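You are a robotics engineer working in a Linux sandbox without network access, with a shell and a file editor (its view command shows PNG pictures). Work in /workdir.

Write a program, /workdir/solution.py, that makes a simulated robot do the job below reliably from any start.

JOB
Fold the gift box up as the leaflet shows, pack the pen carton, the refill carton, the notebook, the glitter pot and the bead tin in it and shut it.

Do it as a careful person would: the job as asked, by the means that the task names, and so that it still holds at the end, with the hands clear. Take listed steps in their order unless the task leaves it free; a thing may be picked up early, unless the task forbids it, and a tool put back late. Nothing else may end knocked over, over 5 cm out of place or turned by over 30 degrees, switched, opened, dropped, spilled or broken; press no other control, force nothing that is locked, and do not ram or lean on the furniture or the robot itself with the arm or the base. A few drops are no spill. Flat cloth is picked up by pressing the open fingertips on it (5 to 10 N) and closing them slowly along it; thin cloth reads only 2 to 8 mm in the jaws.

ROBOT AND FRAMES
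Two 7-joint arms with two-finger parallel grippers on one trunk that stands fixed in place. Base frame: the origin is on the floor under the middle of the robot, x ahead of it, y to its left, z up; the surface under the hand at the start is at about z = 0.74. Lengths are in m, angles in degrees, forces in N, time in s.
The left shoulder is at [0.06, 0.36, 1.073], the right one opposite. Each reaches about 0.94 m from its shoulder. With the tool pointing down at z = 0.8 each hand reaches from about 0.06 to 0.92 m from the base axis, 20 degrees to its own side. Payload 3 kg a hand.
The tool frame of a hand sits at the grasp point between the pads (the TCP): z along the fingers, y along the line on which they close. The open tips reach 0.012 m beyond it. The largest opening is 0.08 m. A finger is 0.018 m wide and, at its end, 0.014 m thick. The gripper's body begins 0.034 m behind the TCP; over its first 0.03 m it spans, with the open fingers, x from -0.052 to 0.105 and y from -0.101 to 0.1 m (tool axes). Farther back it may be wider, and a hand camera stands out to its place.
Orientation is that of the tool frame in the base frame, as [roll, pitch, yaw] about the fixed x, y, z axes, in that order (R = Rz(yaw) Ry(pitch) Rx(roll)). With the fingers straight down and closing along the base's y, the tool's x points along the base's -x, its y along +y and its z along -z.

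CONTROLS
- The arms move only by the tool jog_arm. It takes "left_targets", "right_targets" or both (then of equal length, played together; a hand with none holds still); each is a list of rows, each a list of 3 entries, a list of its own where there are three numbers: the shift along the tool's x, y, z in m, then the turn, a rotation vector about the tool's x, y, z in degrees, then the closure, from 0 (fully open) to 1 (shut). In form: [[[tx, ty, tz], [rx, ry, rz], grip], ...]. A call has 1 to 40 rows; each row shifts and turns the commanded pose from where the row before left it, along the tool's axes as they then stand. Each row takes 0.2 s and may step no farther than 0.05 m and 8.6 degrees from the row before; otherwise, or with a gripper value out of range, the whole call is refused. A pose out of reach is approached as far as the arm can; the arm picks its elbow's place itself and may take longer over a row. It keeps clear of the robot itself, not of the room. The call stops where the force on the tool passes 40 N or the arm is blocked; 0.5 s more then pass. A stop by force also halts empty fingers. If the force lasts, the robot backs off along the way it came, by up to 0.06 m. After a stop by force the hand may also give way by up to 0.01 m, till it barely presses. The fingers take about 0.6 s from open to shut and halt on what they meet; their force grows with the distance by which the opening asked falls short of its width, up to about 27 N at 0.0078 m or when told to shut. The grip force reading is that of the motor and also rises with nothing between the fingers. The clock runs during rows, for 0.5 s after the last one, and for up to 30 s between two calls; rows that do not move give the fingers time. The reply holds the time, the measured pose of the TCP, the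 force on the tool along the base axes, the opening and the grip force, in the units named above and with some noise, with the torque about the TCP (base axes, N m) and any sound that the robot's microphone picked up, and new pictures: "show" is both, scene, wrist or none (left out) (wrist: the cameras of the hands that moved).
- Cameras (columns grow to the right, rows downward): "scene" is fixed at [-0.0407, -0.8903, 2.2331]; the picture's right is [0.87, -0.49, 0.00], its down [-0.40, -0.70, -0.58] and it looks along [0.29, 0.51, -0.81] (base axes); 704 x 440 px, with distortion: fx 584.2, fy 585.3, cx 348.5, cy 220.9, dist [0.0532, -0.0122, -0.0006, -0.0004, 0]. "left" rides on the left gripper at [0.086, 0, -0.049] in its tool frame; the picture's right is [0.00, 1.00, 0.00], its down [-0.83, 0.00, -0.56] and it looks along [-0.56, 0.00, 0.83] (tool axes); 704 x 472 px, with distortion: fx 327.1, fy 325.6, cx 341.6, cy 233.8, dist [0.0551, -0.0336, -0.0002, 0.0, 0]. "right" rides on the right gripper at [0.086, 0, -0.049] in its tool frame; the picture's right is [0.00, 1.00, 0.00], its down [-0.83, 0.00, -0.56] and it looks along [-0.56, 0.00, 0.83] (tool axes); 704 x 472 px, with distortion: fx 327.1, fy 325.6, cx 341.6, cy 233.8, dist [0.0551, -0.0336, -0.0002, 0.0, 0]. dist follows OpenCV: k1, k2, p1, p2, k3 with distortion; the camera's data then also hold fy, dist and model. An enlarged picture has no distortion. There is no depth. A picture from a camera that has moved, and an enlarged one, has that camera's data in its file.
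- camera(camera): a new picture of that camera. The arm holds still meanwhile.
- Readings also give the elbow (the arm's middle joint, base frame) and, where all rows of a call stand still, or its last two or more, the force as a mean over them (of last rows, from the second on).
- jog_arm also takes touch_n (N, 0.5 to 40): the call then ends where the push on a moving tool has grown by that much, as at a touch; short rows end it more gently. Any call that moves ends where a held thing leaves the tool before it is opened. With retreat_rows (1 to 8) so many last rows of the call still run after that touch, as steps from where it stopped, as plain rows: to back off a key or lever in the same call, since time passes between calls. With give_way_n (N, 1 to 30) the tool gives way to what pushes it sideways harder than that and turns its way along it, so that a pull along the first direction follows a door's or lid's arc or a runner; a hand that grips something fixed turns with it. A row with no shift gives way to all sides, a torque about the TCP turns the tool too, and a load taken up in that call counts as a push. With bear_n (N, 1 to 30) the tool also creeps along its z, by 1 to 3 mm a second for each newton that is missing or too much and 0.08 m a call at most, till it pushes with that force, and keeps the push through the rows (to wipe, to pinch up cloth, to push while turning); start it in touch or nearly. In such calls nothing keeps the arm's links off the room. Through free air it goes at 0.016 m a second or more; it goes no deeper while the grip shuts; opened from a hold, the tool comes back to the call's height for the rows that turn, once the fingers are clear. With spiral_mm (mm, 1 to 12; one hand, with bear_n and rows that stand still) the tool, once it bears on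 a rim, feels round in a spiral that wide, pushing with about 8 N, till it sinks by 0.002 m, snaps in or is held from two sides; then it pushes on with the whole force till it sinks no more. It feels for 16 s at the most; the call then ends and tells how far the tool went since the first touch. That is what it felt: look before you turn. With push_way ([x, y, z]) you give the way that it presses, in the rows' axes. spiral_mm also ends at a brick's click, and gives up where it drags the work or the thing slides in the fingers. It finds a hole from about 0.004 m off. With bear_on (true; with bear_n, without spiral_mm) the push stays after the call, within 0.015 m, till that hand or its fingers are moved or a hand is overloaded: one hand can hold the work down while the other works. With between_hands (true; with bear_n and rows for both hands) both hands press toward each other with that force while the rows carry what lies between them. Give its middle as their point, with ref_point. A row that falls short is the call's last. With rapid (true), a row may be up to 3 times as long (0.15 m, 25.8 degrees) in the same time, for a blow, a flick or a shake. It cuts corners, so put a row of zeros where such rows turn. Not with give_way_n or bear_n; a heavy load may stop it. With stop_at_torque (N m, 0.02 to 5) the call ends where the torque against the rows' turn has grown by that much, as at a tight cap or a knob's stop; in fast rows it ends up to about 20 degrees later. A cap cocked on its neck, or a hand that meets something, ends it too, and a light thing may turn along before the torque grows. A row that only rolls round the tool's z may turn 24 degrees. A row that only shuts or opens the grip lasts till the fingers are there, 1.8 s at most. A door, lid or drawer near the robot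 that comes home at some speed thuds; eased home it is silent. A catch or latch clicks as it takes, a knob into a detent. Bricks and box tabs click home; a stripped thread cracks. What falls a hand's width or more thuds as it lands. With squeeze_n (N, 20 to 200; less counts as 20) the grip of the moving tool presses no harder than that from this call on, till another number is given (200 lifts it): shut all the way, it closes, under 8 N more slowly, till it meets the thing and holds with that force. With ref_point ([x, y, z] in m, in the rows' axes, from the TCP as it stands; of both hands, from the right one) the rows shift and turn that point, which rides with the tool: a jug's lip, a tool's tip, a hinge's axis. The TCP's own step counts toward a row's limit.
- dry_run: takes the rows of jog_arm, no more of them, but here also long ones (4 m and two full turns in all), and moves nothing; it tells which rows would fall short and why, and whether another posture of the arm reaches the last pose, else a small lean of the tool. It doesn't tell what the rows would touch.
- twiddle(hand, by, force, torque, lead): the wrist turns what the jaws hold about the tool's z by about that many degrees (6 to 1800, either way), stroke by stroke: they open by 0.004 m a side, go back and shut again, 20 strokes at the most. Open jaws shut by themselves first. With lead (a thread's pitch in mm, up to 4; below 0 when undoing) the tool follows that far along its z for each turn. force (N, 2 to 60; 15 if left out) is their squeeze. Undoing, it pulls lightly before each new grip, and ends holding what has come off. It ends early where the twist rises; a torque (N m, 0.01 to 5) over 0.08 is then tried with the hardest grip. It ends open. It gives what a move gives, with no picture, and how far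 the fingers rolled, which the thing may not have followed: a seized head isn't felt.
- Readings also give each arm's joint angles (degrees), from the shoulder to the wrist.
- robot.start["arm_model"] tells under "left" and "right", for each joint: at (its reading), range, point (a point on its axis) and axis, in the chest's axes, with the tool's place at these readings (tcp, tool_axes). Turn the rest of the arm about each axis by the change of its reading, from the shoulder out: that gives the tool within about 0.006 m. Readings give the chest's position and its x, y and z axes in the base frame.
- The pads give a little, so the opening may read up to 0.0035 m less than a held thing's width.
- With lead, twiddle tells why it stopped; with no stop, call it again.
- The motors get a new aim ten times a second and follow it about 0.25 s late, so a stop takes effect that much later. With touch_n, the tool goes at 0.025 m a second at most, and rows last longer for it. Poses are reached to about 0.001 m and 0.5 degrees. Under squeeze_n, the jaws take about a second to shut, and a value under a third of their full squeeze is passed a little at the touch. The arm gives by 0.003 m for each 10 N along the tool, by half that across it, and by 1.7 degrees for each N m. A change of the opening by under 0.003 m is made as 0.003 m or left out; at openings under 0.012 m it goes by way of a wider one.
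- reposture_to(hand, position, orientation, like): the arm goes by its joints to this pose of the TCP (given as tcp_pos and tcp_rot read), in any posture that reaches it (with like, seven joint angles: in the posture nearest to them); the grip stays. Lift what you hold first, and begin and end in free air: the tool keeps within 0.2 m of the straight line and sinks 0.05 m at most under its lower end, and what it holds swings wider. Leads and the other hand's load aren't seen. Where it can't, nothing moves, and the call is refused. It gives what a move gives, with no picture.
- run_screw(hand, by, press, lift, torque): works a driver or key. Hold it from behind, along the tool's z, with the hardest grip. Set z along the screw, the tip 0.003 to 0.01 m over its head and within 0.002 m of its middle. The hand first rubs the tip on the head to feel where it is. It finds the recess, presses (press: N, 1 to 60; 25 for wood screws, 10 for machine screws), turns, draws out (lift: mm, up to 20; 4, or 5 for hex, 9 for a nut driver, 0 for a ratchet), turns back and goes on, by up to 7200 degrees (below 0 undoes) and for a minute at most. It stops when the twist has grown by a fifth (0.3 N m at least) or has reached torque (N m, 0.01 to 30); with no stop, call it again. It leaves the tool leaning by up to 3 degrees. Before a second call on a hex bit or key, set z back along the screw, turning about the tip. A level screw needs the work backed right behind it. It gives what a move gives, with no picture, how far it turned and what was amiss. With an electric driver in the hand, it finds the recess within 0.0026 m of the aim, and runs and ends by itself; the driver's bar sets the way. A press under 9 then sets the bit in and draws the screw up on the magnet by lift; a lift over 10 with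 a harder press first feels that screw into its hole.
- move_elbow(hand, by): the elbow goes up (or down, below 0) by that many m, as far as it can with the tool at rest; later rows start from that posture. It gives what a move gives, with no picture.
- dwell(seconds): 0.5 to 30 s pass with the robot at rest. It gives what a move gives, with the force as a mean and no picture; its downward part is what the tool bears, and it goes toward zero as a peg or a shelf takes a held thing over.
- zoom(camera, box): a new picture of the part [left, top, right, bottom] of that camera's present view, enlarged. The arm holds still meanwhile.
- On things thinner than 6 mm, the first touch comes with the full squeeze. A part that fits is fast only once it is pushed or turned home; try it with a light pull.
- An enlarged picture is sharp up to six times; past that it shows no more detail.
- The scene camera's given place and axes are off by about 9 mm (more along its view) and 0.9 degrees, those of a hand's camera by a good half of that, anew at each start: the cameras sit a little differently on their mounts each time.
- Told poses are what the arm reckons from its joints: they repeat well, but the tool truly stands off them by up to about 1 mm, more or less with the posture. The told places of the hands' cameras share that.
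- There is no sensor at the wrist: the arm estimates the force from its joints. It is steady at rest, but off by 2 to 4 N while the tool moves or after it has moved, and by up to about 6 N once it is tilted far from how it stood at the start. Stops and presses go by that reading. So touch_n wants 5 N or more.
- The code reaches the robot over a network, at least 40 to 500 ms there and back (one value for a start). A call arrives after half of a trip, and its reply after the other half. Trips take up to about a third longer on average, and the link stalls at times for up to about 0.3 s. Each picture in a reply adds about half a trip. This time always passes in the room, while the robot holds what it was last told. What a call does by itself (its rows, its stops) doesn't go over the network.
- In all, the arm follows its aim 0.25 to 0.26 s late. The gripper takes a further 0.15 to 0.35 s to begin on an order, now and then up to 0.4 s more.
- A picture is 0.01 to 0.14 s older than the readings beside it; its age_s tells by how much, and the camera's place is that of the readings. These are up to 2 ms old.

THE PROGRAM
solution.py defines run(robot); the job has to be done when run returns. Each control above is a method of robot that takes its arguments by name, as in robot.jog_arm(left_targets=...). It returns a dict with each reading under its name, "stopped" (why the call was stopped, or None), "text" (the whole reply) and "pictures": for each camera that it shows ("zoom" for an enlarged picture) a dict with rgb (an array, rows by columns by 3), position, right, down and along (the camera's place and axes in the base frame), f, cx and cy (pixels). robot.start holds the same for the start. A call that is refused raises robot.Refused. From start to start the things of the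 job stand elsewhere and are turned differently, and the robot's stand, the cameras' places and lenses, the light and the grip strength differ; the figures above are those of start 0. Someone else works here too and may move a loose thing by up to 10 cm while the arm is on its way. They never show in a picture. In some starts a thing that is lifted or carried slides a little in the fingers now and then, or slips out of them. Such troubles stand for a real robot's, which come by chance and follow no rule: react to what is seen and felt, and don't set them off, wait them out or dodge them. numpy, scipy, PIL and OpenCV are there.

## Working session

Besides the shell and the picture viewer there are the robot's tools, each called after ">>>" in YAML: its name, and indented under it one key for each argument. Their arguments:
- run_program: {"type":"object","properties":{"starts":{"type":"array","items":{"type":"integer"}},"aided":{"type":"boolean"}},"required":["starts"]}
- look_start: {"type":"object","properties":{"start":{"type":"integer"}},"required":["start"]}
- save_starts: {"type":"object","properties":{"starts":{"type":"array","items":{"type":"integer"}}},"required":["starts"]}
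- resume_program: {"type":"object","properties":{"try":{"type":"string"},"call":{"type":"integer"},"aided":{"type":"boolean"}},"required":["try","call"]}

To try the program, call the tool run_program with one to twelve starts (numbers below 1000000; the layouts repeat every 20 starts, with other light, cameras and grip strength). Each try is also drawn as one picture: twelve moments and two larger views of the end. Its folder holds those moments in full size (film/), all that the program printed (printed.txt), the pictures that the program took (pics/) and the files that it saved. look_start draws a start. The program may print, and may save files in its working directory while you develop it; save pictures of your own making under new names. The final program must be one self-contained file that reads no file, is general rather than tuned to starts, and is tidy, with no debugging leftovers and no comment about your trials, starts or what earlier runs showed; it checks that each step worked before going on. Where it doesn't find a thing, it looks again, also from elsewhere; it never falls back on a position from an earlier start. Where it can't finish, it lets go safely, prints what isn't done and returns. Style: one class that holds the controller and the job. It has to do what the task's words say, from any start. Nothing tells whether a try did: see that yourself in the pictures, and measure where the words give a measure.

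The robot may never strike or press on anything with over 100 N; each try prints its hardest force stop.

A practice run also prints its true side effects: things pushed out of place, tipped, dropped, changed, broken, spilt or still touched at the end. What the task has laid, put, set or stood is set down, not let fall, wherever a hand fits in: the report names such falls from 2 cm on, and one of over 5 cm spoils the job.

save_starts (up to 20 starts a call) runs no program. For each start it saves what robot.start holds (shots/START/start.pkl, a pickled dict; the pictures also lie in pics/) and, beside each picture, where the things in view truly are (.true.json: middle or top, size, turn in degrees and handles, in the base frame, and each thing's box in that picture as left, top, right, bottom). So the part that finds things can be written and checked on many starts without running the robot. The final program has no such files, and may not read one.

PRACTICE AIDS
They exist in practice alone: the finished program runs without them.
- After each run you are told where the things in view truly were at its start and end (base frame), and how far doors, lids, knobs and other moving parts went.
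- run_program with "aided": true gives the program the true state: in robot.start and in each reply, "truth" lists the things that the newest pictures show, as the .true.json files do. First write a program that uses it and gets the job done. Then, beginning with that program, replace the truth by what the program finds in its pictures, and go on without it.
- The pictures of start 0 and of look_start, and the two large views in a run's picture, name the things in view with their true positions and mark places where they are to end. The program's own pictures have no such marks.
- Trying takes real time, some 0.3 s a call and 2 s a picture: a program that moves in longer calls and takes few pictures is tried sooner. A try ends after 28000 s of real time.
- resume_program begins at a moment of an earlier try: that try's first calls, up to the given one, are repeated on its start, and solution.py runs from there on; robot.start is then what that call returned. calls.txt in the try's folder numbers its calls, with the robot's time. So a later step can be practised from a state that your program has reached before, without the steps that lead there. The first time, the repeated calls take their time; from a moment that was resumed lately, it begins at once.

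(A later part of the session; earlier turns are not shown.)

```bash
cd /workdir; cat src/e_job.py
```

```text
    # ---------------------------------------------------------------- keeping track

    def look(self, hinges=()):
        """Find the box anew with both cameras. Gives how far it was from where it was thought to be."""
        return self.locate([self.view(hand) for hand in HANDS], hinges)

    def locate(self, views, hinges=()):
        before, angles = self.box, dict(self.angle)
        self.fit(views, hinges)
        count, share = self.agreement(views)
        if share < 0.6 and not self.held:
            near = self.box, self.angle
            self.box, self.angle = before, angles
            self.seek_box(views, 120, 30)
            self.fit(views, hinges, reaches=(14, 8, 4, 2.5))
            if self.agreement(views)[0] < 1.3 * count + 10:
                self.box, self.angle = near
        return np.linalg.norm((self.box - before) * (1, 1, 4))

    def measure(self, **ranges):
        """Measure the folds of the named panels, each within a range."""
        views = [self.view(hand) for hand in HANDS]
        for name, (low, high) in ranges.items():
            self.gauge(views, name, low, high)
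        self.locate(views, [kin for name in ranges for kin in family(name)])

    def overview(self):
        """Pictures from high above the table, with both cameras looking straight down."""
        axes, ways = tool((-1, 0)) @ turn((0, 34.2, 0)), []
        for hand, camera in zip(HANDS, (vec(470, 250, 460), vec(470, -170, 510))):
            position = self.aim[hand].position
            ways.append([self.shifted(hand, UP * max(0, 300 - position[2])),
                         Pose(vec(min(position[0], 550), position[1], 380), self.aim[hand].axes, None),
                         Pose(camera - axes @ (86, 0, -49), axes, 80)])
        self.move('left', ways[0], 240, other_way=ways[1])
        return [self.view(hand) for hand in HANDS]

    def survey(self):
        """Find the flat card, learn from it how the cameras sit, and find what stands round it."""
        above = self.overview()
        self.seek_box(above, 220, 45)
        self.fit(above, reaches=(14, 8, 5))
        if self.agreement(above)[0] < 40:
            raise Failed('the card is not to be seen')
        self.park('left')
        close = []
        for hand, middle in (('right', -120), ('left', 50)):
            for joint, y, z in ((85, 80, 110), (0, 0, 200), (-85, -80, 110)):
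                position = placed((0, middle + y, z + 12), self.box)
                camera = along(bearing(position[:2] - SHOULDER[hand]) + 180 + SIGN[hand] * joint)
                self.travel(hand, Pose(position, tool(camera), 80), 120)
                close.append(self.view(hand))
            self.park(hand) if hand == 'right' else self.rest(hand)
        self.fit(above + close, reaches=(14, 8, 4, 2.5, 2.5), calibrate=True)
        if min(self.agreement([view])[1] for view in above + close) < 0.5:
            raise Failed('the pictures do not agree on where the card is')
        self.find_room(above + close)
        self.rest('right')

    # ---------------------------------------------------------------- making room

    def lack(self, stage, boxes, spare):
        """By how much each place of the box falls short of the room that a stage needs, with some to spare."""
        def spread(points):
            points = np.array(points, float)
            x, y = along(boxes[:, 2]).T[:, None], across(boxes[:, 2]).T[:, None]
            flat = boxes[:, None, :2] + points[:, :1] * x + points[:, 1:] * y
            return np.dstack([flat, np.zeros(flat.shape[:2])])

        room = ROOM[stage]
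        margins = [((self.leaflet - spread(room.before))[..., :2] @ along(self.leaflet[2])),
                   outside(spread(room.off), self.board, BOARD), spread(room.on)[..., 0] - self.table_edge,
                   3 * (5 - boxes[:, 2:]), 3 * (boxes[:, 2:] + 30)]
        for hand, points in zip(HANDS, room):
            radius = np.linalg.norm(spread(points)[..., :2] - SHOULDER[hand], axis=2)
            margins += [radius - 310, 770 - radius]
        return np.linalg.norm(np.maximum(spare - np.hstack(margins), 0), axis=1)

    def best_place(self, stage):
        """The nearest place that suits a stage and, as far as may be, those after it."""
        steps = np.arange(-130, 131, 10)
        boxes = np.stack(np.meshgrid(self.box[0] + steps, self.box[1] + steps, np.arange(-30, 11, 2.5)), -1)
        boxes = boxes.reshape(-1, 3)
        later = list(ROOM)[list(ROOM).index(stage) + 1:]
        cost = self.lack(stage, boxes, 0) + 0.3 * self.lack(stage, boxes, 20)
        cost += 0.04 * sum(self.lack(name, boxes, 10) for name in later)
        return boxes[np.argmin(cost + 0.02 * np.linalg.norm((boxes - self.box) * (1, 1, 2), axis=1))]

    def make_room(self, stage):
        """Where a stage lacks room, slide the box to a better place by its near side."""
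        goal = self.best_place(stage)
        here, there = self.lack(stage, np.array([self.box, goal]), 0)
        if here < there + 3:
            return

        def pinch(opening, z=24):
            return self.pose('left', (-92, 20, z), tool((0, 1)), opening=opening)

        self.let_go()
        self.rest('right', 330)
        self.travel('left', pinch(40, 85))
        self.look()
        self.travel('left', pinch(40), 85)
        self.move('left', [pinch(0)] * 4)
        gripped = 1 < self.width('left') < 6
        if gripped:
            self.box = goal
            self.move('left', [pinch(0)], 60, 15)
        self.move('left', [pinch(24)] * 3 + [pinch(24, 90)], 100)
        self.rest('right', 330)
        self.look()
        if not gripped:
            raise Failed('the side is not between the fingers')

    # ---------------------------------------------------------------- folding

    def pry(self, name, pad, length, peak, opening=80):
        """Lift a panel off the table by friction: press a pad against its edge, rock it up and carry the edge on."""
        hand, push, rock = pad.hand, 11, 16
        heel = partial(self.at, pad, opening=opening, lean=2.1, x=-8.5, yaw=-5)
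        toe = partial(heel, x=8.5, yaw=5, pitch=rock)
        self.travel(hand, heel((length + 3, 9)))
        self.look()
        self.move(hand, [heel((length + 3, 7))], 15)
        idle = self.force(hand)
        self.move(hand, [heel((length + 3, 0.6)), heel((length + 3, 0.4), (0, -5))], 15)
        ground = self.pad_spot(pad, -8.5, opening / 2)[1] - 0.1
        self.move(hand, [heel((length + 3, ground), (0, -1)), heel((length, ground), (0, -1)),
                         heel((length, ground), (-0.7 * push, -2))], 10)
        edge = self.pad_spot(pad, -8.5, opening / 2)[0] + 0.04 * (self.force(hand) - idle)[:2] @ pad.outward
        way = [heel((edge, ground), (-push, -1))]
        for pitch in range(2, rock + 1, 2):
            rise = 17 * along(pitch)[1] + 0.4
            way.append(heel((edge - rise ** 2 / 2 / length, ground + rise), (-push, rise / 6), pitch=pitch))
        self.move(hand, way, 20, 12)
        self.move(hand, [heel((edge - 0.3, ground + rise), (-push, 0.8), pitch=rock, yaw=0),
                         toe((edge - 0.3, ground + 0.4), (-push, 0.8))], rate=20)

        def arc(angle, out=0):
            return on_card((edge + out, angle)) - (0, rise - ground - 0.4)

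        self.move(hand, [toe(arc(a), (-0.85 * push, min(a / 8, 2.5))) for a in np.arange(430 / length, peak + 1, 3)], 30)
        rest = 0.6 * (peak - 14)
        way = [toe(arc(peak + k * (rest - peak)), (-push * (1 - k), 0)) for k in (0.25, 0.5, 0.75, 1)]
        self.move(hand, way + [toe(arc(rest, 5)), toe((edge + 5, 40))], 50)
        self.measure(**{name: (0, rest + 10)})

    def sweep(self, name, at, hand, length, peak, stiffening=0, overhang=0):
        """Push a panel that stands off the table over to peak, let the crease set, and let the panel spring back."""
        start = self.angle[name]
        edge = on_card((length, start))
        gap, lever = edge[1] - max(6.2, edge[1] - 9), length - 10

        def torque(angle):
            return min(12 * (angle - start), 190) + stiffening * max(0, angle - 134)

        self.travel(hand, at((edge[0] + 4, min(edge[1] - gap, lever))), 40 + edge[1])
        way = []
        for angle in np.arange(start, 88, 5):
            out, top = on_card((length, angle))
            z, push = min(top - gap, lever), torque(angle) / length / (along(angle) @ (0.35, 1))
            way.append(at((out - overhang * max(top - z, 0) * (angle < 75), z), (-push, 0.35 * push * (angle < 65))))
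        way += [at(on_card((lever, a)), torque(a) / lever * across(a), over=True) for a in [*range(92, peak - 3, 6), peak]]
        self.move(hand, way, 50)
        self.wait(5)
        out = on_card((length, min(0.6 * (peak - 14), 88)))[0] + 5
        way = [at(on_card((lever, a)), over=True) for a in range(peak - 10, 90, -10)]
        self.move(hand, way + [at((out, lever)), at((out, 66))], 100)
        self.measure(**{name: (20, 110)})

    def stand_up(self, name, pad, length, holds, peak, least, stiffening=0):
        """Fold a side or a wing upright while the other hand holds the card."""
        def at(spot, push=None, over=False):
            return self.at(pad, spot, push, x=8.5 * over, pitch=16)

        for _ in range(9):
            flat = self.angle[name] < 7
            self.hold(OTHER[pad.hand], *holds[not flat])
            if flat:
                self.pry(name, pad, length, 22 + 670 / length)
            else:
                self.sweep(name, at, pad.hand, length, peak, stiffening)
                peak += 2
            if self.angle[name] >= least:
                return
        raise Failed(f'the {name} does not stand up')

    def fold_side(self, sx):
        hand = 'right' if sx > 0 else 'left'
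        y = SIGN[hand]
        if sx > 0:
            self.make_room('far side')
        pad = Pad(hand, (91.5 * sx, 66 * y), (sx, 0), (0, y))
        self.stand_up(f'{SIDE[sx]} side', pad, 47.5, (((22 * sx, -68 * y), 19), ((-16 * sx, -66 * y), 0)), 148, 76, 16)
        self.angle.update({f'{SIDE[sx]} {end} ear': -11 for end in END.values()})
        self.rest(hand)

    def turn_ear(self, hand, sx, sy):
        """Sweep an ear into the tray with the outer finger."""
        name = f'{SIDE[sx]} {END[sy]} ear'
        rise, inward = vec(sx * along(86)[0], 0, along(86)[1]), vec(-sx * along(86)[1], 0, along(86)[0])
        root, end, axes = vec(91.5 * sx, 93.3 * sy, HALF), vec(0, sy, 0), tool((0, sy), (0, 12 * sy))
        corners = np.array([(x, np.sign(axes[0, 1] * sx) * (25 + y), -z) for x in (-9, 9)
                            for y, z in ((0, 0), (0, 16), (14, 0), (22, 32))]) @ axes.T
        way = []
        for angle in [*range(-36, 160, 12), 160]:
            cos, sin = along(angle)
            face, tips = sin * end - cos * inward, root + 20 * rise + 38 * (cos * end + sin * inward)
            tips, level = vec(tips[0] - 32 * sx, tips[1], 15), unit(face * (1, 1, 0))
            tips += level * (HALF - ((tips + corners - root) @ face).min()) / (level @ face)
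            way.append(self.pose(hand, tips, axes, opening=50))
        self.travel(hand, way[max(0, int(self.angle[name] // 12))], 75)
        self.move(hand, way[max(0, int(self.angle[name] // 12)):], 80)
        if sy < 0:
            self.wait(4)
        self.move(hand, way[-2:7:-1] + [way[8]._replace(position=way[8].position + 48 * UP)], 120)
        self.angle[name] = 97 if sy < 0 else 79

    def fold_ears(self, sy):
        hand = 'left' if sy > 0 else 'right'
        if sy < 0:
            self.make_room('tray')
        self.hold(OTHER[hand], (0, -70 * sy), push=18)
        names = {sx: f'{SIDE[sx]} {END[sy]} ear' for sx in SIDE}
        for sx, name in names.items():
            if self.angle[name] < 66:
                self.turn_ear(hand, sx, sy)
        if sy > 0:
            for sx in SIDE:
                at = partial(self.at, Pad(hand, (91.5 * sx, 66), (sx, 0), (0, 1)), pitch=10)
                self.travel(hand, at((24, 36)), 75)
                self.move(hand, [at((1.5, 36), (-3, 0)), at((24, 36)), at((24, 62))], 50)
        self.rest(hand)
        self.measure(**{name: (-10, 130) for name in names.values()})
        if min(self.angle[name] for name in names.values()) < 66:
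            raise Failed('an ear does not stay in')

    def roll_front(self):
        """Raise the front wall, roll the inner wall over the ears and press its tabs into the floor."""
        pad = Pad('left', (0, 96.5), (0, 1), (-1, 0))
        self.hold('right', (0, -74))
        for _ in range(7):
            if self.angle['front wall'] < 8:
                self.pry('front wall', pad, 100.9, 57)
        if self.angle['front wall'] < 8:
            raise Failed('the front wall does not come off the table')

        def inner(wall, curl, length=45.3, off=-HALF):
            return on_card((48.2, wall), (6.5, 0.55 * curl), (length, 0.45 * curl), off=off)

        start = self.angle['front wall']
        back = partial(self.at, pad, opening=14, y=-21)
        self.travel('left', back(inner(start, 0) + (9, -12)), 60)
        way = [back(inner(wall, (wall - start) / 5) + (3, -12)) for wall in np.arange(start, 56, 6)]
        way += [back(inner(wall, 14, length), (-2, 0)) for wall, length in ((62, 32), (70, 31), (78, 30), (85, 30))]
        self.move('left', way, 80)
        self.wait(4)
        self.move('left', [back(inner(wall, 4, 32)) for wall in (75, 65, 55, 47)] + [back((85, 80))], 80)
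        self.angle.update({'wall top': 1.4, 'inner wall': 1.4})
        self.measure(**{'front wall': (30, 60)})

        start = self.angle['front wall']
        tip = partial(self.at, pad, opening=48, y=-31)
        self.move('left', [tip((85, 100), lean=20), tip(inner(start, 2.6, 53, 0), lean=28)], 80)
        self.move('left', [tip(inner(start, 2.6, off=0), lean=28),
                           tip(inner(start + 2, 8, off=0), -9 * along(55), lean=28)], 20)
        self.move('left', [tip(inner(wall, curl, off=0), -push * along(way), lean=lean) for wall, curl, lean, push, way in (
            (start + 4, 13, 28, 9, 56), (60, 20, 27, 8, 57), (65, 30, 23, 7, 64), (70, 40, 19, 6, 70))], 40)
        self.move('left', [tip(inner(wall, curl), -5 * along(way), lean=lean) for wall, curl, lean, way in (
            (75, 50, 14, 76), (80, 60, 9, 81), (84, 70, 4, 85), (86, 80, 0, 88))], 40)
        corner = partial(self.at, pad, push=(0, -6), opening=48, y=-24)
        self.move('left', [corner(spot) for spot in ((-38, 55), (-37, 49), (-36, 44))], 40)
        self.move('left', [corner((out, z), y=-half, opening=38) for out, z, half in (
            (-36, 44, 24), (-35.5, 44, 22), (-35, 44, 20), (-34.5, 43, 19), (-34, 40, 19), (-33.5, 32, 19))], 40)
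        jaws = partial(self.at, pad, y=0)
        self.move('left', [jaws((-11, 26), opening=32), jaws((-7, 18), opening=24)], 40)
        self.latch(jaws)

    def latch(self, jaws):
        for _ in range(3):
            way = [jaws((-8, z), opening=0) for z in (18, 18, 19, 19, 21, 21, 23, 23, 25, 25, 27, 27, 27)]
            self.move('left', way + [jaws((-4, 24), opening=0)] * 2 + [jaws((-3, 24), opening=0)] * 2, 20)
            text = self.move('left', [jaws((-3, z), opening=0) for z in (22, 18, 14, 10, 6, 2, -2)], 10)
            self.move('left', [jaws((-3, 6), opening=0)], 20)
            if 'click' in text:
                break
            self.move('left', [jaws((-3, 12), opening=20)] * 3 + [jaws((-6, 18), opening=20)], 20)
        self.move('left', [jaws((-3, 10), opening=30)] * 3 + [jaws((-3, 70), opening=30)], 100)
        self.angle.update({'front wall': 89.5, 'wall top': 81, 'inner wall': 98})
        self.angle.update({f'{side} {part}': 89.5 for side in SIDE.values() for part in ('side', 'front ear')})
        self.rest('left')
        self.let_go()
        self.rest('right', 330)
        self.measure(**{'front wall': (40, 96)})
        if self.angle['front wall'] < 80:
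            raise Failed('the tabs of the inner wall do not hold')

    def fold_wing(self, sx):
        self.make_room(f'{SIDE[sx]} wing')
        pad = Pad('right', (87 * sx, -290), (sx, 0), (0, -1))
        self.stand_up(f'{SIDE[sx]} wing', pad, 39.5, (((10 * sx, -168), 19), ((-16 * sx, -168), 10)), 153, 86)

    def fold_flap(self):
        """Crease the flap only so far that it stays springy: its rub on the inner wall keeps the lid down."""
        def at(spot, push=(0, 0), over=False):
            return self.pose('right', (0, -327.6 - spot[0], spot[1]), tool((0, -1), (0, -14)), (-9, 0, 12), 50,
                             vec(0, -push[0], push[1]))

        self.hold('left', (0, -180), 10)
        for _ in range(9):
            if self.angle['flap'] < 7:
                self.pry('flap', Pad('right', (0, -327.6), (0, -1), (-1, 0)), 39.4, 44, 50)
            elif self.angle['flap'] < 55:
                self.sweep('flap', at, 'right', 39.4, 112, overhang=0.25)
        if self.angle['flap'] < 55:
            raise Failed('the flap does not stand up')

    def raise_lid(self):
        """Crease the back wall and the lid, and leave the lid leaning open."""
        pad, flap = Pad('right', (0, -96.5), (0, -1), (-1, 0)), self.angle['flap']
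        self.make_room('lid')
        self.hold('left', (0, 50), push=18)

        def pinch(total, opening, above=0):
            fold = min(total / 2, 22)
            spot = on_card((48, total - fold), (183.1, fold), (22 + above, flap), off=0)
            return self.at(pad, spot, opening=opening, y=0, lean=90 - total - flap)

        self.travel('right', pinch(0, 30))
        self.move('right', [pinch(0, 0)] * 4)
        if self.width('right') < 1:
            self.move('right', [pinch(0, 30)] * 2 + [pinch(0, 30, 40)])
            raise Failed('the flap is not between the fingers')
        self.move('right', [pinch(total, 0) for total in range(4, 49, 4)], 100)
        self.wait(3)
        self.move('right', [pinch(total, 0) for total in (40, 32, 24, 18)] + [pinch(18, 40)] * 3 + [pinch(18, 40, 40)], 100)

        def push(wall, fold, force=0):
            lean, total = np.interp(wall, (8, 50, 90), (10, 35, 40)), wall + fold
            spot, point = on_card((48, wall), (165, fold)), (-9, 0, 12)
            if total + lean < 90:
                spot, point = on_card((48, wall), (184, fold), off=-1), (-9, 0, -6)
            way = force * across(total)
            return self.pose('right', (0, -96.5 - spot[0], spot[1]), tool((0, -1), (0, -lean)), point, 60,
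                             vec(0, -way[0], way[1]))

        first = push(6, 6)
        self.travel('right', first._replace(position=first.position - 15 * spin(self.box[2])[:, 1]), 130)
        self.move('right', [push(wall, min(wall, 22), 1) for wall in range(6, 87, 4)], 100)
        self.wait(4)
        self.move('right', [push(wall, np.interp(wall, (45, 85), (5, 20))) for wall in range(80, 30, -6)], 100)
        self.move('right', [self.shifted('right', spin(self.box[2]) @ (0, -40, 0))])
        self.angle['lid'] = 8
        self.let_go()
        self.rest('left')
        self.measure(**{'back wall': (0, 60)})
        if self.angle['back wall'] < 25:
            raise Failed('the lid does not stay up')
```

```bash
cd /workdir; cat src/f_pack.py src/g_shut.py
```

```text
    # ---------------------------------------------------------------- packing

    def floor_at(self, place):
        """The height of what lies under a place: the floor of the box, the board or the table."""
        point = vec(*place[:2], 0)
        if outside(point, self.box, (183, 193)) < 0:
            return 2 * HALF
        return BOARD[2] if outside(point, self.board, BOARD) < 0 else 0

    def spot_item(self, name, view, middle, reach):
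        """Look for an item within reach of a place, and note where it lies."""
        floor = self.floor_at(middle)
        score, place = self.find_item(name, view, middle, reach, floor)
        if self.floor_at(place) != floor:
            score, place = self.find_item(name, view, place, 40, self.floor_at(place))
        if score > SURE[ITEMS[name][1] is None]:
            self.items[name] = place
            return True
        return False

    def seek_items(self, names, places):
        """Look straight down on one place after another until all the items are found."""
        axes = tool((0, 1), (0, -34.2))
        for place in places:
            self.travel('left', Pose(vec(place[0], place[1] - 30, 350) - axes @ (86, 0, -49), axes, 80), 200)
            view = self.view('left')
            names = [name for name in names if not self.spot_item(name, view, place, 190)]
            if not names:
                return
        raise Failed(f'the {names[0]} is not to be seen')

    @staticmethod
    def over(place, z, opening=None):
        """The finger tips at height z over a place, the camera toward its yaw and raised a little to clear the walls."""
        axes = tool(along(place[2]), -3 * along(place[2]))
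        return Pose(vec(*place[:2], z) - axes @ TIPS, axes, opening)

    def grip_for(self, name):
        """Place and yaw at which to take an item: across its width, with the fingers clear of the other things."""
        (length, width, _), _, (_, _, heading) = ITEMS[name]
        place = self.items[name]
        fingers = [(x, y * (width / 2 + 22), 0) for x in (-9, 9) for y in (-1, 1)]

        def cost(yaw):
            points = placed(fingers, (*place[:2], yaw))
            gaps = [outside(points, at, ITEMS[other][0]) for other, at in self.items.items() if other != name]
            gap = np.min([abs(outside(points, self.box, (183, 193))) - 10, *gaps])
            return abs(wrap(yaw - heading - self.box[2])) + 30 * max(0, 5 - gap)

        yaws = heading + self.box[2] + np.arange(-90, 90, 15) if length == width else (place[2], place[2] + 180)
        return vec(*place[:2], min(yaws, key=cost))

    def approach(self, name):
        """Bring the open hand over an item, and make sure of its place from there."""
        for _ in range(4):
            grip = self.grip_for(name)
            self.travel('left', self.over(grip, 85, min(80, ITEMS[name][0][1] + 30)), 85)
            if not self.spot_item(name, self.view('left'), grip, 60):
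                beside = placed((0, 200, 0), self.box)
                self.seek_items([name], (grip, self.board, beside, self.box))
            elif np.linalg.norm(self.items[name][:2] - grip[:2]) < 15:
                return
        raise Failed(f'the {name} is not where it was seen')

    def lower(self, place, z):
        """Go down to height z, or until the hand meets something. Gives how far it stayed above z."""
        try:
            self.move('left', [self.over(place, z)], 25, touch_n=8)
        except Failed as stop:
            print(f'Going down: {stop}')
        return self.place_of('left')[2] - z

    def holds(self, name):
        _, width, height = ITEMS[name][0]
        return self.aim['left'].opening == 0 and min(width, height) - 5 < self.width('left') < width + 3

    def pick(self, name):
        opening, grip = ITEMS[name][0][1] + 16, self.grip_for(name)
        z = self.floor_at(grip) + GRIP
        self.travel('left', self.over(grip, 62, opening), 62)
        if self.lower(grip, z) < 4:
            self.move('left', [self.over(grip, z, 0)] * 4)
        if not self.holds(name):
            self.move('left', [self.shifted('left', 0, opening)] * 3 + [self.over(grip, 62)], 80)
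            self.settle('left')

    def carry(self, name):
        """Take the item in the hand over its place in the tray. Gives where the hand has to set it down."""
        x, y, heading = ITEMS[name][2]

        def goal():
            return vec(*placed((x, y, 0), self.box)[:2], self.box[2] + heading)

        self.travel('left', self.over(goal(), CARRY), CARRY, 200)
        view = self.view('left')
        self.locate([view, self.view('right')])
        hand = vec(*self.measured('left')[0][:2], bearing(self.measured('left')[1][:, 0]))
        score, seen = self.find_item(name, view, hand, 30, CARRY - GRIP, hand[2] + np.arange(-6, 7, 3))
        slide = (seen - hand)[:2] @ along(hand[2]) if score > 0.8 else 0
        return goal() - vec(*(slide * along(goal()[2])), 0)

    def put(self, name):
        place = self.carry(name)
        if not self.holds(name):
            print(f'The {name} has slipped out.')
            return
        self.move('left', [self.over(place, CARRY)] * 2)
        if self.lower(place, 2 * HALF + GRIP - 1) > 12:
            self.move('left', [self.over(place, CARRY)], 60)
            self.settle('left')
            raise Failed(f'the {name} does not go in')
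        self.move('left', [self.shifted('left', 0, self.width('left') + 12)] * 3 + [self.over(place, 85)], 80)
        self.settle('left')
        self.items[name] = place

    def nudge(self, name):
        """Push a carton on toward its side wall with the inner pad; the outer finger stays outside the tray."""
        (_, width, _), _, (x, _, _) = ITEMS[name]
        now, y, _ = self.in_box(vec(*self.items[name][:2], 0))

        def pad(middle, z):
            place = placed((middle + np.sign(x) * (40 - width / 2), y, 0), self.box)
            return self.over(vec(*place[:2], self.box[2] + 90), z, 80)

        start, end = np.sign(x) * max(abs(now) - 8, abs(x) - 12), x + np.sign(x) * ASIDE
        self.travel('left', pad(start, 12), 70)
        self.move('left', [pad(end, 12)], 30)
        self.move('left', [pad(end - 6 * np.sign(x), 12), pad(end - 6 * np.sign(x), 70)], 100)
        self.items[name] = vec(*placed((end, y, 0), self.box)[:2], self.items[name][2])

    def amiss(self, name, aside=0):
        """How far an item's ends lie from where they belong, across and along the tray."""
        (length, width, _), _, (x, y, heading) = ITEMS[name]
        place = self.items[name]
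        error = abs(self.in_box(vec(*place[:2], 0))[:2] - (x + np.sign(x) * aside, y))
        return error + abs(along(wrap(place[2] - self.box[2] - heading, 180))[1]) * vec(length - width, 0) / 2

    def pack(self, name):
        aside = ASIDE * ('carton' in name)
        if not self.items:
            self.seek_items(list(ITEMS), [self.board, self.board + (60, 60, 0), self.board - (60, 60, 0)])
        for _ in range(7):
            if self.holds(name):
                self.put(name)
            self.approach(name)
            if (self.amiss(name, aside) < (8, 10)).all():
                return
            if aside and (self.amiss(name) < (14, 10)).all():
                self.nudge(name)
            else:
                self.pick(name)
        raise Failed(f'the {name} does not get to its place')

    # ---------------------------------------------------------------- shutting

    def on_lid(self, wall, fold, length, lean, force=0, above=0):
        """The right hand, leaning back, with its front finger on the lid so far from the lid's crease."""
        axes, total = tool((-1, 0), (0, -lean)), wall + fold
        spot, y, z = on_card((48, wall), (length, fold), off=-HALF - above), 54 if total + lean < 180 else 40, 12
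        if total + lean < 104:
            spot, y, z = on_card((48, wall), (184, fold), off=-1), 54 + (183 - length) / 4, length - 171
        way = force * across(total)
        return self.pose('right', (0, -96.5 - spot[0], spot[1]), axes, (0, y * np.sign(axes[1, 1]), z), 80,
                         vec(0, -way[0], way[1]))

    def astride(self, fold, force=0, gap=0.3, above=0):
        """The right hand with one finger on the lid and the other behind the back wall, as a stop for the box."""
        lengths = np.arange(40, 100, 0.1)
        spans = np.array([on_card((48, 90), (length, fold)) - (HALF + gap, 38) for length in lengths])
        best = np.argmin(abs(np.linalg.norm(spans, axis=1) - 80))
        return self.on_lid(90, fold, lengths[best], bearing(spans[best] * (-1, 1)), force, above)

    def on_flap(self, fold, flap, length, force=0, off=0):
        spot, way = on_card((48, 90), (183.1, fold), (length, flap), off=-HALF - off), force * across(90 + fold + flap)
        return self.pose('left', (0, -96.5 - spot[0], spot[1]), tool((0, 1), (0, 40)), (-9, 0, 12), 50,
                         vec(0, -way[0], way[1]))

    def shut(self):
        """Swing the lid down, tuck its flap in behind the front wall and press it home."""
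        def on_wall(z, y=97, force=0):
            return self.pose('left', (0, y, z), tool((0, 1), (0, 40)), (9, 0, 12), 50, -force * UP)

        self.rest('left')
        self.measure(**{'back wall': (20, 95)})
        self.travel('left', on_wall(60), 120)
        self.move('left', [on_wall(51), on_wall(51, force=14)], 20)
        wall, fold, flap = (self.angle[name] for name in ('back wall', 'lid', 'flap'))
        first = self.on_lid(wall, fold, 171, 20)
        self.travel('right', first._replace(position=first.position - 20 * spin(self.box[2])[:, 1]), 210)
        way = [self.on_lid(a, np.interp(a, (wall, wall + 15), (fold, 20)), 171, np.interp(a, (wall, 60), (20, 35)))
               for a in np.arange(wall, 88, 4)]
        self.move('right', way + [self.on_lid(90, a, 171, 35) for a in (24, 28)], 100)
        self.move('right', [self.on_lid(90, a, np.interp(a, (28, 50), (171, 90)), 35, 1) for a in range(30, 51, 4)], 80)
        self.move('left', [on_wall(52), on_wall(58, 105), on_wall(85, 160)], 60)
        way = [self.astride(a, 2, gap) for a, gap in ((58, 8), (62, 6), (66, 4), (70, 2), (73, 0.3))]
        self.move('right', [self.on_lid(90, 54, 82, 34, 2)] + way, 40)
        self.move('left', [self.on_flap(73, flap, 30, off=10)], 80)
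        self.move('left', [self.on_flap(73, a, 30, min((a - flap) / 5, 3)) for a in np.linspace(flap, 101, 7)], 20)
        folds = (75, 77, 79, 81)
        self.move('left', [self.on_flap(a, 101, 30 - (a - 73) * 2.2, 3) for a in folds], 20,
                  other_way=[self.astride(a, 3) for a in folds])
        self.move('left', [self.on_flap(81, 101, 12, off=8), on_wall(85, 160)], 50)
        self.move('right', [self.astride(a, 5) for a in (84, 87, 88)], 10)
        self.wait(4)
        self.move('right', [self.astride(88, gap=6, above=6)], 30)
        self.move('right', [self.shifted('right', 80 * UP)])
        self.angle.update({'back wall': 89, 'flap': 88})
        self.rest('left')
        self.rest('right')
        self.measure(lid=(40, 100))
        if self.angle['lid'] + self.angle['back wall'] < 176:
            raise Failed('the lid does not stay down')

    # ---------------------------------------------------------------- the job

    def back_off(self):
        """Lift both hands clear of the work."""
        self.held = None
        for hand in HANDS:
            self.move(hand, [self.shifted(hand, UP * max(20, 120 - self.aim[hand].position[2]))], 80)
            self.settle(hand)

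    def steps(self):
        return [('find the card', self.survey),
                *((f'fold the {SIDE[sx]} side', partial(self.fold_side, sx)) for sx in (-1, 1)),
                *((f'fold the {END[sy]} ears', partial(self.fold_ears, sy)) for sy in (-1, 1)),
                ('fold the front wall', self.roll_front),
                *((f'fold the {SIDE[sx]} wing', partial(self.fold_wing, sx)) for sx in (1, -1)),
                ('fold the flap', self.fold_flap), ('raise the lid', self.raise_lid),
                *((f'pack the {name}', partial(self.pack, name)) for name in ITEMS),
                ('shut the lid', self.shut)]

    def attempt(self, task, step):
        for _ in range(3):
            try:
                step()
                return True
            except Failed as failure:
                print(f'{task}: {failure}')
                self.back_off()
        return False

    def run(self):
        steps = self.steps()
        while steps and self.attempt(*steps[0]):
            steps.pop(0)
        self.back_off()
        print('Not done: ' + ', '.join(task for task, _ in steps) if steps else 'The box is folded, packed and shut.')


def run(robot):
    GiftBox(robot).run()
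```

```bash
cd /workdir; cat dev/wrap.py dev/mk.py dev/ed.py; for s in 41 44 47 49 51 55 57 59; do echo == $s; grep -n '!' runs/087_start$s/log.txt | cut -c1-420 | head -4; done
```

```text
# ================================================================ development wrapper
import resource, pickle, base64, json, time, traceback
np.set_printoptions(precision=1, suppress=True, linewidth=200)
TN = {n: 'gift box ' + n.replace('near', 'right').replace('far', 'left').replace('wing', 'lid wing').replace('flap', 'lid flap') for n in PANELS}
SHORT = {n: ''.join(w[0] for w in n.split()) if ' ' in n else n for n in PANELS}; SHORT.update({'far wing': 'fwing', 'near wing': 'nwing'})
class Stop(Exception): pass
class Dev(GiftBox):
    def __init__(s, robot):
        if 'arm_model' not in robot.start: robot.start['arm_model'] = STATE['model']
        super().__init__(robot); s.n = 0; s.T = {}; s.fresh = {}; s.log = []; s.ilog = []; s.states = {}; s.lines = []; s.t0 = time.time()
    def say(s, *a, loud=False, **k):
        t = ' '.join(str(x) for x in a); open('log.txt', 'a').write(t + '\n')
        if loud or VERBOSE: print(t)
    def call(s, c, **a):
        s.n += 1; r = super().call(c, **a)
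        for x in r.get('truth') or []: s.T[x['name']] = x; s.fresh[x['name']] = s.n
        if r['stopped'] or 'out of reach' in r['text'] or 'heard' in r['text']:
            s.say('  !', s.n, [l[:170] for l in r['text'].split('\n') if any(k in l for k in ('out of reach', 'heard', 'stopped'))][:2], loud=False)
        if c == 'jog_arm':
            e = r.get('left_elbow') or s.now['left_elbow']
            if e[1] > 0.45: s.say('  elbow', s.n, e, np.round(s.now['left_joint angles']))
        return r
    def view(s, hand):
        v = super().view(hand); v.n = s.n; return v
    def tbox(s):
        b = s.T.get('gift box'); return None if b is None else vec(b['centre'][0] * 1000, b['centre'][1] * 1000, wrap(b['yaw'] + 180))
    def tang(s): return {n: s.T[TN[n]]['now'] for n in PANELS if TN[n] in s.T and s.n - s.fresh[TN[n]] < 2}
    def locate(s, views, hinges=()):
        rec = dict(n=s.n, views=[(v.picture['position'], v.hand, v.pose, v.width) for v in views], box0=s.box, angle0=s.pre or dict(s.angle), hinges=list(hinges), ranges=s.ranges, mount=dict(s.mount), held=s.held)
        d = super().locate(views, hinges); t = s.tbox(); ta = s.tang(); c, sh = s.agreement(views)
        rec.update(box=s.box, angle=dict(s.angle), tbox=t, tang=ta); s.log.append(rec)
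        err = '' if t is None else (s.box - t) @ spin(t[2])
        off = {SHORT[n]: (round(float(s.angle[n])), round(a)) for n, a in ta.items() if n in hinges or abs(a - s.angle[n]) > 5}
        bad = t is not None and (np.abs(err).max() > 2.6 or any(abs(ta[n] - s.angle[n]) > 6 for n in hinges if n in ta))
        s.say('  look', s.n, 'd%.1f' % d, err, '%d %.2f' % (c, sh), off or '', {SHORT[n]: round(float(s.angle[n])) for n in hinges if n not in ta} or '', loud=bad and LOUD)
        if TRUTH:
            s.angle.update(ta)
            if np.abs(err).max() > 2.6: s.box = t
        return d
    pre = ranges = None
    def measure(s, **r):
        s.pre, s.ranges = dict(s.angle), r
        try: super().measure(**r)
        finally: s.pre = s.ranges = None
    def find_room(s, views):
        sc = super().find_room(views); t = s.tbox()
        s.say('  room', np.array(sc) * 100, 'box', s.box, '' if t is None else s.box - t, 'edge', s.table_edge, 'board', s.board, 'leaf', s.leaflet, 'foot', round((s.leaflet - s.box)[:2] @ along(s.leaflet[2])), np.array([s.agreement([v])[1] for v in views]) * 10, loud=LOUD)
    def find_item(s, name, view, middle, reach, floor, *a):
        sc, p = super().find_item(name, view, middle, reach, floor, *a); t = s.T.get(name)
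        e = '' if not t else (p[:2] - 1000 * vec(*t['centre'][:2]), round(wrap(p[2] - t['yaw'], 90)), round(1000 * t['centre'][2] - TABLE - floor - ITEMS[name][0][2] / 2), s.n - s.fresh[name])
        s.say('  item', s.n, name[:4], 'r', reach, 'fl', round(floor), '%.2f' % sc, s.in_box(vec(*p[:2], 0))[:2], *e, 'w%.1f' % s.width('left'))
        s.ilog.append(dict(n=s.n, name=name, view=(view.picture['position'], view.hand, view.pose, view.width, view.other), middle=middle, reach=reach, floor=floor, truth=t, mount=dict(s.mount), box=s.box))
        return sc, p
    def make_room(s, stage):
        a = s.box; l = s.lack(stage, a[None], 0); super().make_room(stage); s.say('  place', stage, a, l, '->', s.box, s.lack(stage, s.box[None], 0))
    def attempt(s, task, step):
        s.states[task] = (s.n, pickle.dumps({k: ({h: tuple(p) for h, p in v.items()} if k == 'aim' else v) for k, v in s.__dict__.items() if k not in ('robot', 'now', 'n', 'T', 'fresh', 'log', 'ilog', 'states', 'lines', 't0')}))
        if task == LAST: raise Stop
        s.say(task, s.n, round(s.now['time_s']), 'rt', round(time.time() - s.t0))
        if TRIES == 1:
            try: step(); return True
            except Failed as f: s.say('FAILED', task, s.n, f, loud=True); raise Stop
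        def logged():
            try: step()
            except Failed as f: s.say('FAILED', task, s.n, f); raise
        return super().attempt(task, logged)
    def back_off(s):
        s.say('  back off', s.n); super().back_off()
    def steps(s):
        st = super().steps(); return st[[t for t, _ in st].index(FIRST):] if FIRST else st
def run(robot):
    d = Dev(robot)
    if STATE:
        d.__dict__.update(pickle.loads(STATE['state'])); d.aim = {h: Pose(*p) for h, p in d.aim.items()}; d.n = STATE['n']
    try: (MAIN or Dev.run)(d)
    except Stop: pass
    except Exception: d.say(traceback.format_exc()[-900:], loud=True)
    d.say('end', resource.getrusage(0).ru_maxrss // 1024, 'MB', d.n, round(d.now['time_s']), 'rt', round(time.time() - d.t0), loud=True)
    pickle.dump(dict(log=d.log, ilog=d.ilog, states=d.states, model=robot.start['arm_model'], T=d.T), open('dev.pkl', 'wb'))
"""mk.py final | mk.py [k=v ...] [from=run:task] [main=file]"""
import sys,glob,pickle
src=''.join(open(f).read() for f in sorted(glob.glob('/workdir/src/*.py')))
if sys.argv[1:]!=['final']:
    o=dict(VERBOSE=0,LOUD=1,TRUTH=0,TRIES=3,FIRST=None,LAST=None,STATE=None); extra='MAIN=None\n'
    for a in sys.argv[1:]:
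        k,v=a.split('=',1)
        if k=='from':
            r,t=v.split(':'); D=pickle.load(open(glob.glob(f'/workdir/runs/{r}/dev.pkl')[0],'rb')); t=[x for x in D['states'] if t in x][0]
            n,st=D['states'][t]; o.update(FIRST=t,STATE=dict(n=n,state=st,model=D['model'])); print('resume',r,'call',n,t)
        elif k=='main': extra=open(v).read()
        else: o[k.upper()]=int(v) if v.isdigit() else v
    src+=open('/workdir/dev/wrap.py').read()+''.join(f'{k}={v!r}\n' for k,v in o.items())+extra
open('/workdir/solution.py','w').write(src); compile(src,'s','exec')
def edit(f,*pairs):
    f='/workdir/'+f; s=open(f).read()
    for a,b in pairs:
        assert a in s,(f,a[:70])
        s=s.replace(a,b)
    open(f,'w').write(s)
def between(f,a,b,new):
    f='/workdir/'+f; s=open(f).read(); i=s.index(a); j=s.index(b,i+1) if b else len(s); open(f,'w').write(s[:i]+new+s[j:])
== 41
8:  ! 48 ['left hand out of reach, approached as far as the arm can: row 8 (row 8: the arm would meet the other arm; short by 0.012 m and 0.0 degrees)']
11:  ! 49 ['left hand out of reach, approached as far as the arm can: row 1 (row 1: the arm would meet the other arm; short by 0.014 m and 0.0 degrees)']
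== 44
8:  ! 48 ['left hand out of reach, approached as far as the arm can: row 8 (row 8: the arm would meet the other arm; short by 0.004 m and 0.0 degrees)']
11:  ! 49 ['left hand out of reach, approached as far as the arm can: row 1 (row 1: the arm would meet the other arm; short by 0.015 m and 0.0 degrees)']
== 47
11:  ! 63 ['left hand out of reach, approached as far as the arm can: row 1 (row 1: the arm would meet the other arm; short by 0.011 m and 0.0 degrees)']
14:  ! 64 ['left hand out of reach, approached as far as the arm can: row 1 (row 1: the arm would meet the other arm; short by 0.012 m and 0.0 degrees)']
== 49
9:  ! 51 ['left hand out of reach, approached as far as the arm can: row 1 (row 1: the arm would meet the other arm; short by 0.017 m and 0.0 degrees)']
12:  ! 52 ['left hand out of reach, approached as far as the arm can: row 1 (row 1: the arm would meet the other arm; short by 0.015 m and 0.0 degrees)']
== 51
9:  ! 51 ['left hand out of reach, approached as far as the arm can: row 1 (row 1: the arm would meet the other arm; short by 0.017 m and 0.0 degrees)']
12:  ! 52 ['left hand out of reach, approached as far as the arm can: row 1 (row 1: the arm would meet the other arm; short by 0.015 m and 0.0 degrees)']
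== 55
8:  ! 48 ['left hand out of reach, approached as far as the arm can: row 8 (row 8: the arm would meet the other arm; short by 0.006 m and 0.0 degrees)']
11:  ! 49 ['left hand out of reach, approached as far as the arm can: row 1 (row 1: the arm would meet the other arm; short by 0.012 m and 0.0 degrees)']
== 57
8:  ! 48 ['left hand out of reach, approached as far as the arm can: row 8 (row 8: the arm would meet the other arm; short by 0.005 m and 0.0 degrees)']
11:  ! 49 ['left hand out of reach, approached as far as the arm can: row 1 (row 1: the arm would meet the other arm; short by 0.012 m and 0.0 degrees)']
== 59
8:  ! 42 ['right hand out of reach, approached as far as the arm can: row 2 (row 2: the arm would meet the other arm; short by 0.003 m and 0.0 degrees)']
11:  ! 43 ['left hand out of reach, approached as far as the arm can: row 1 (row 1: the arm would meet the other arm; short by 0.013 m and 0.0 degrees)']
```

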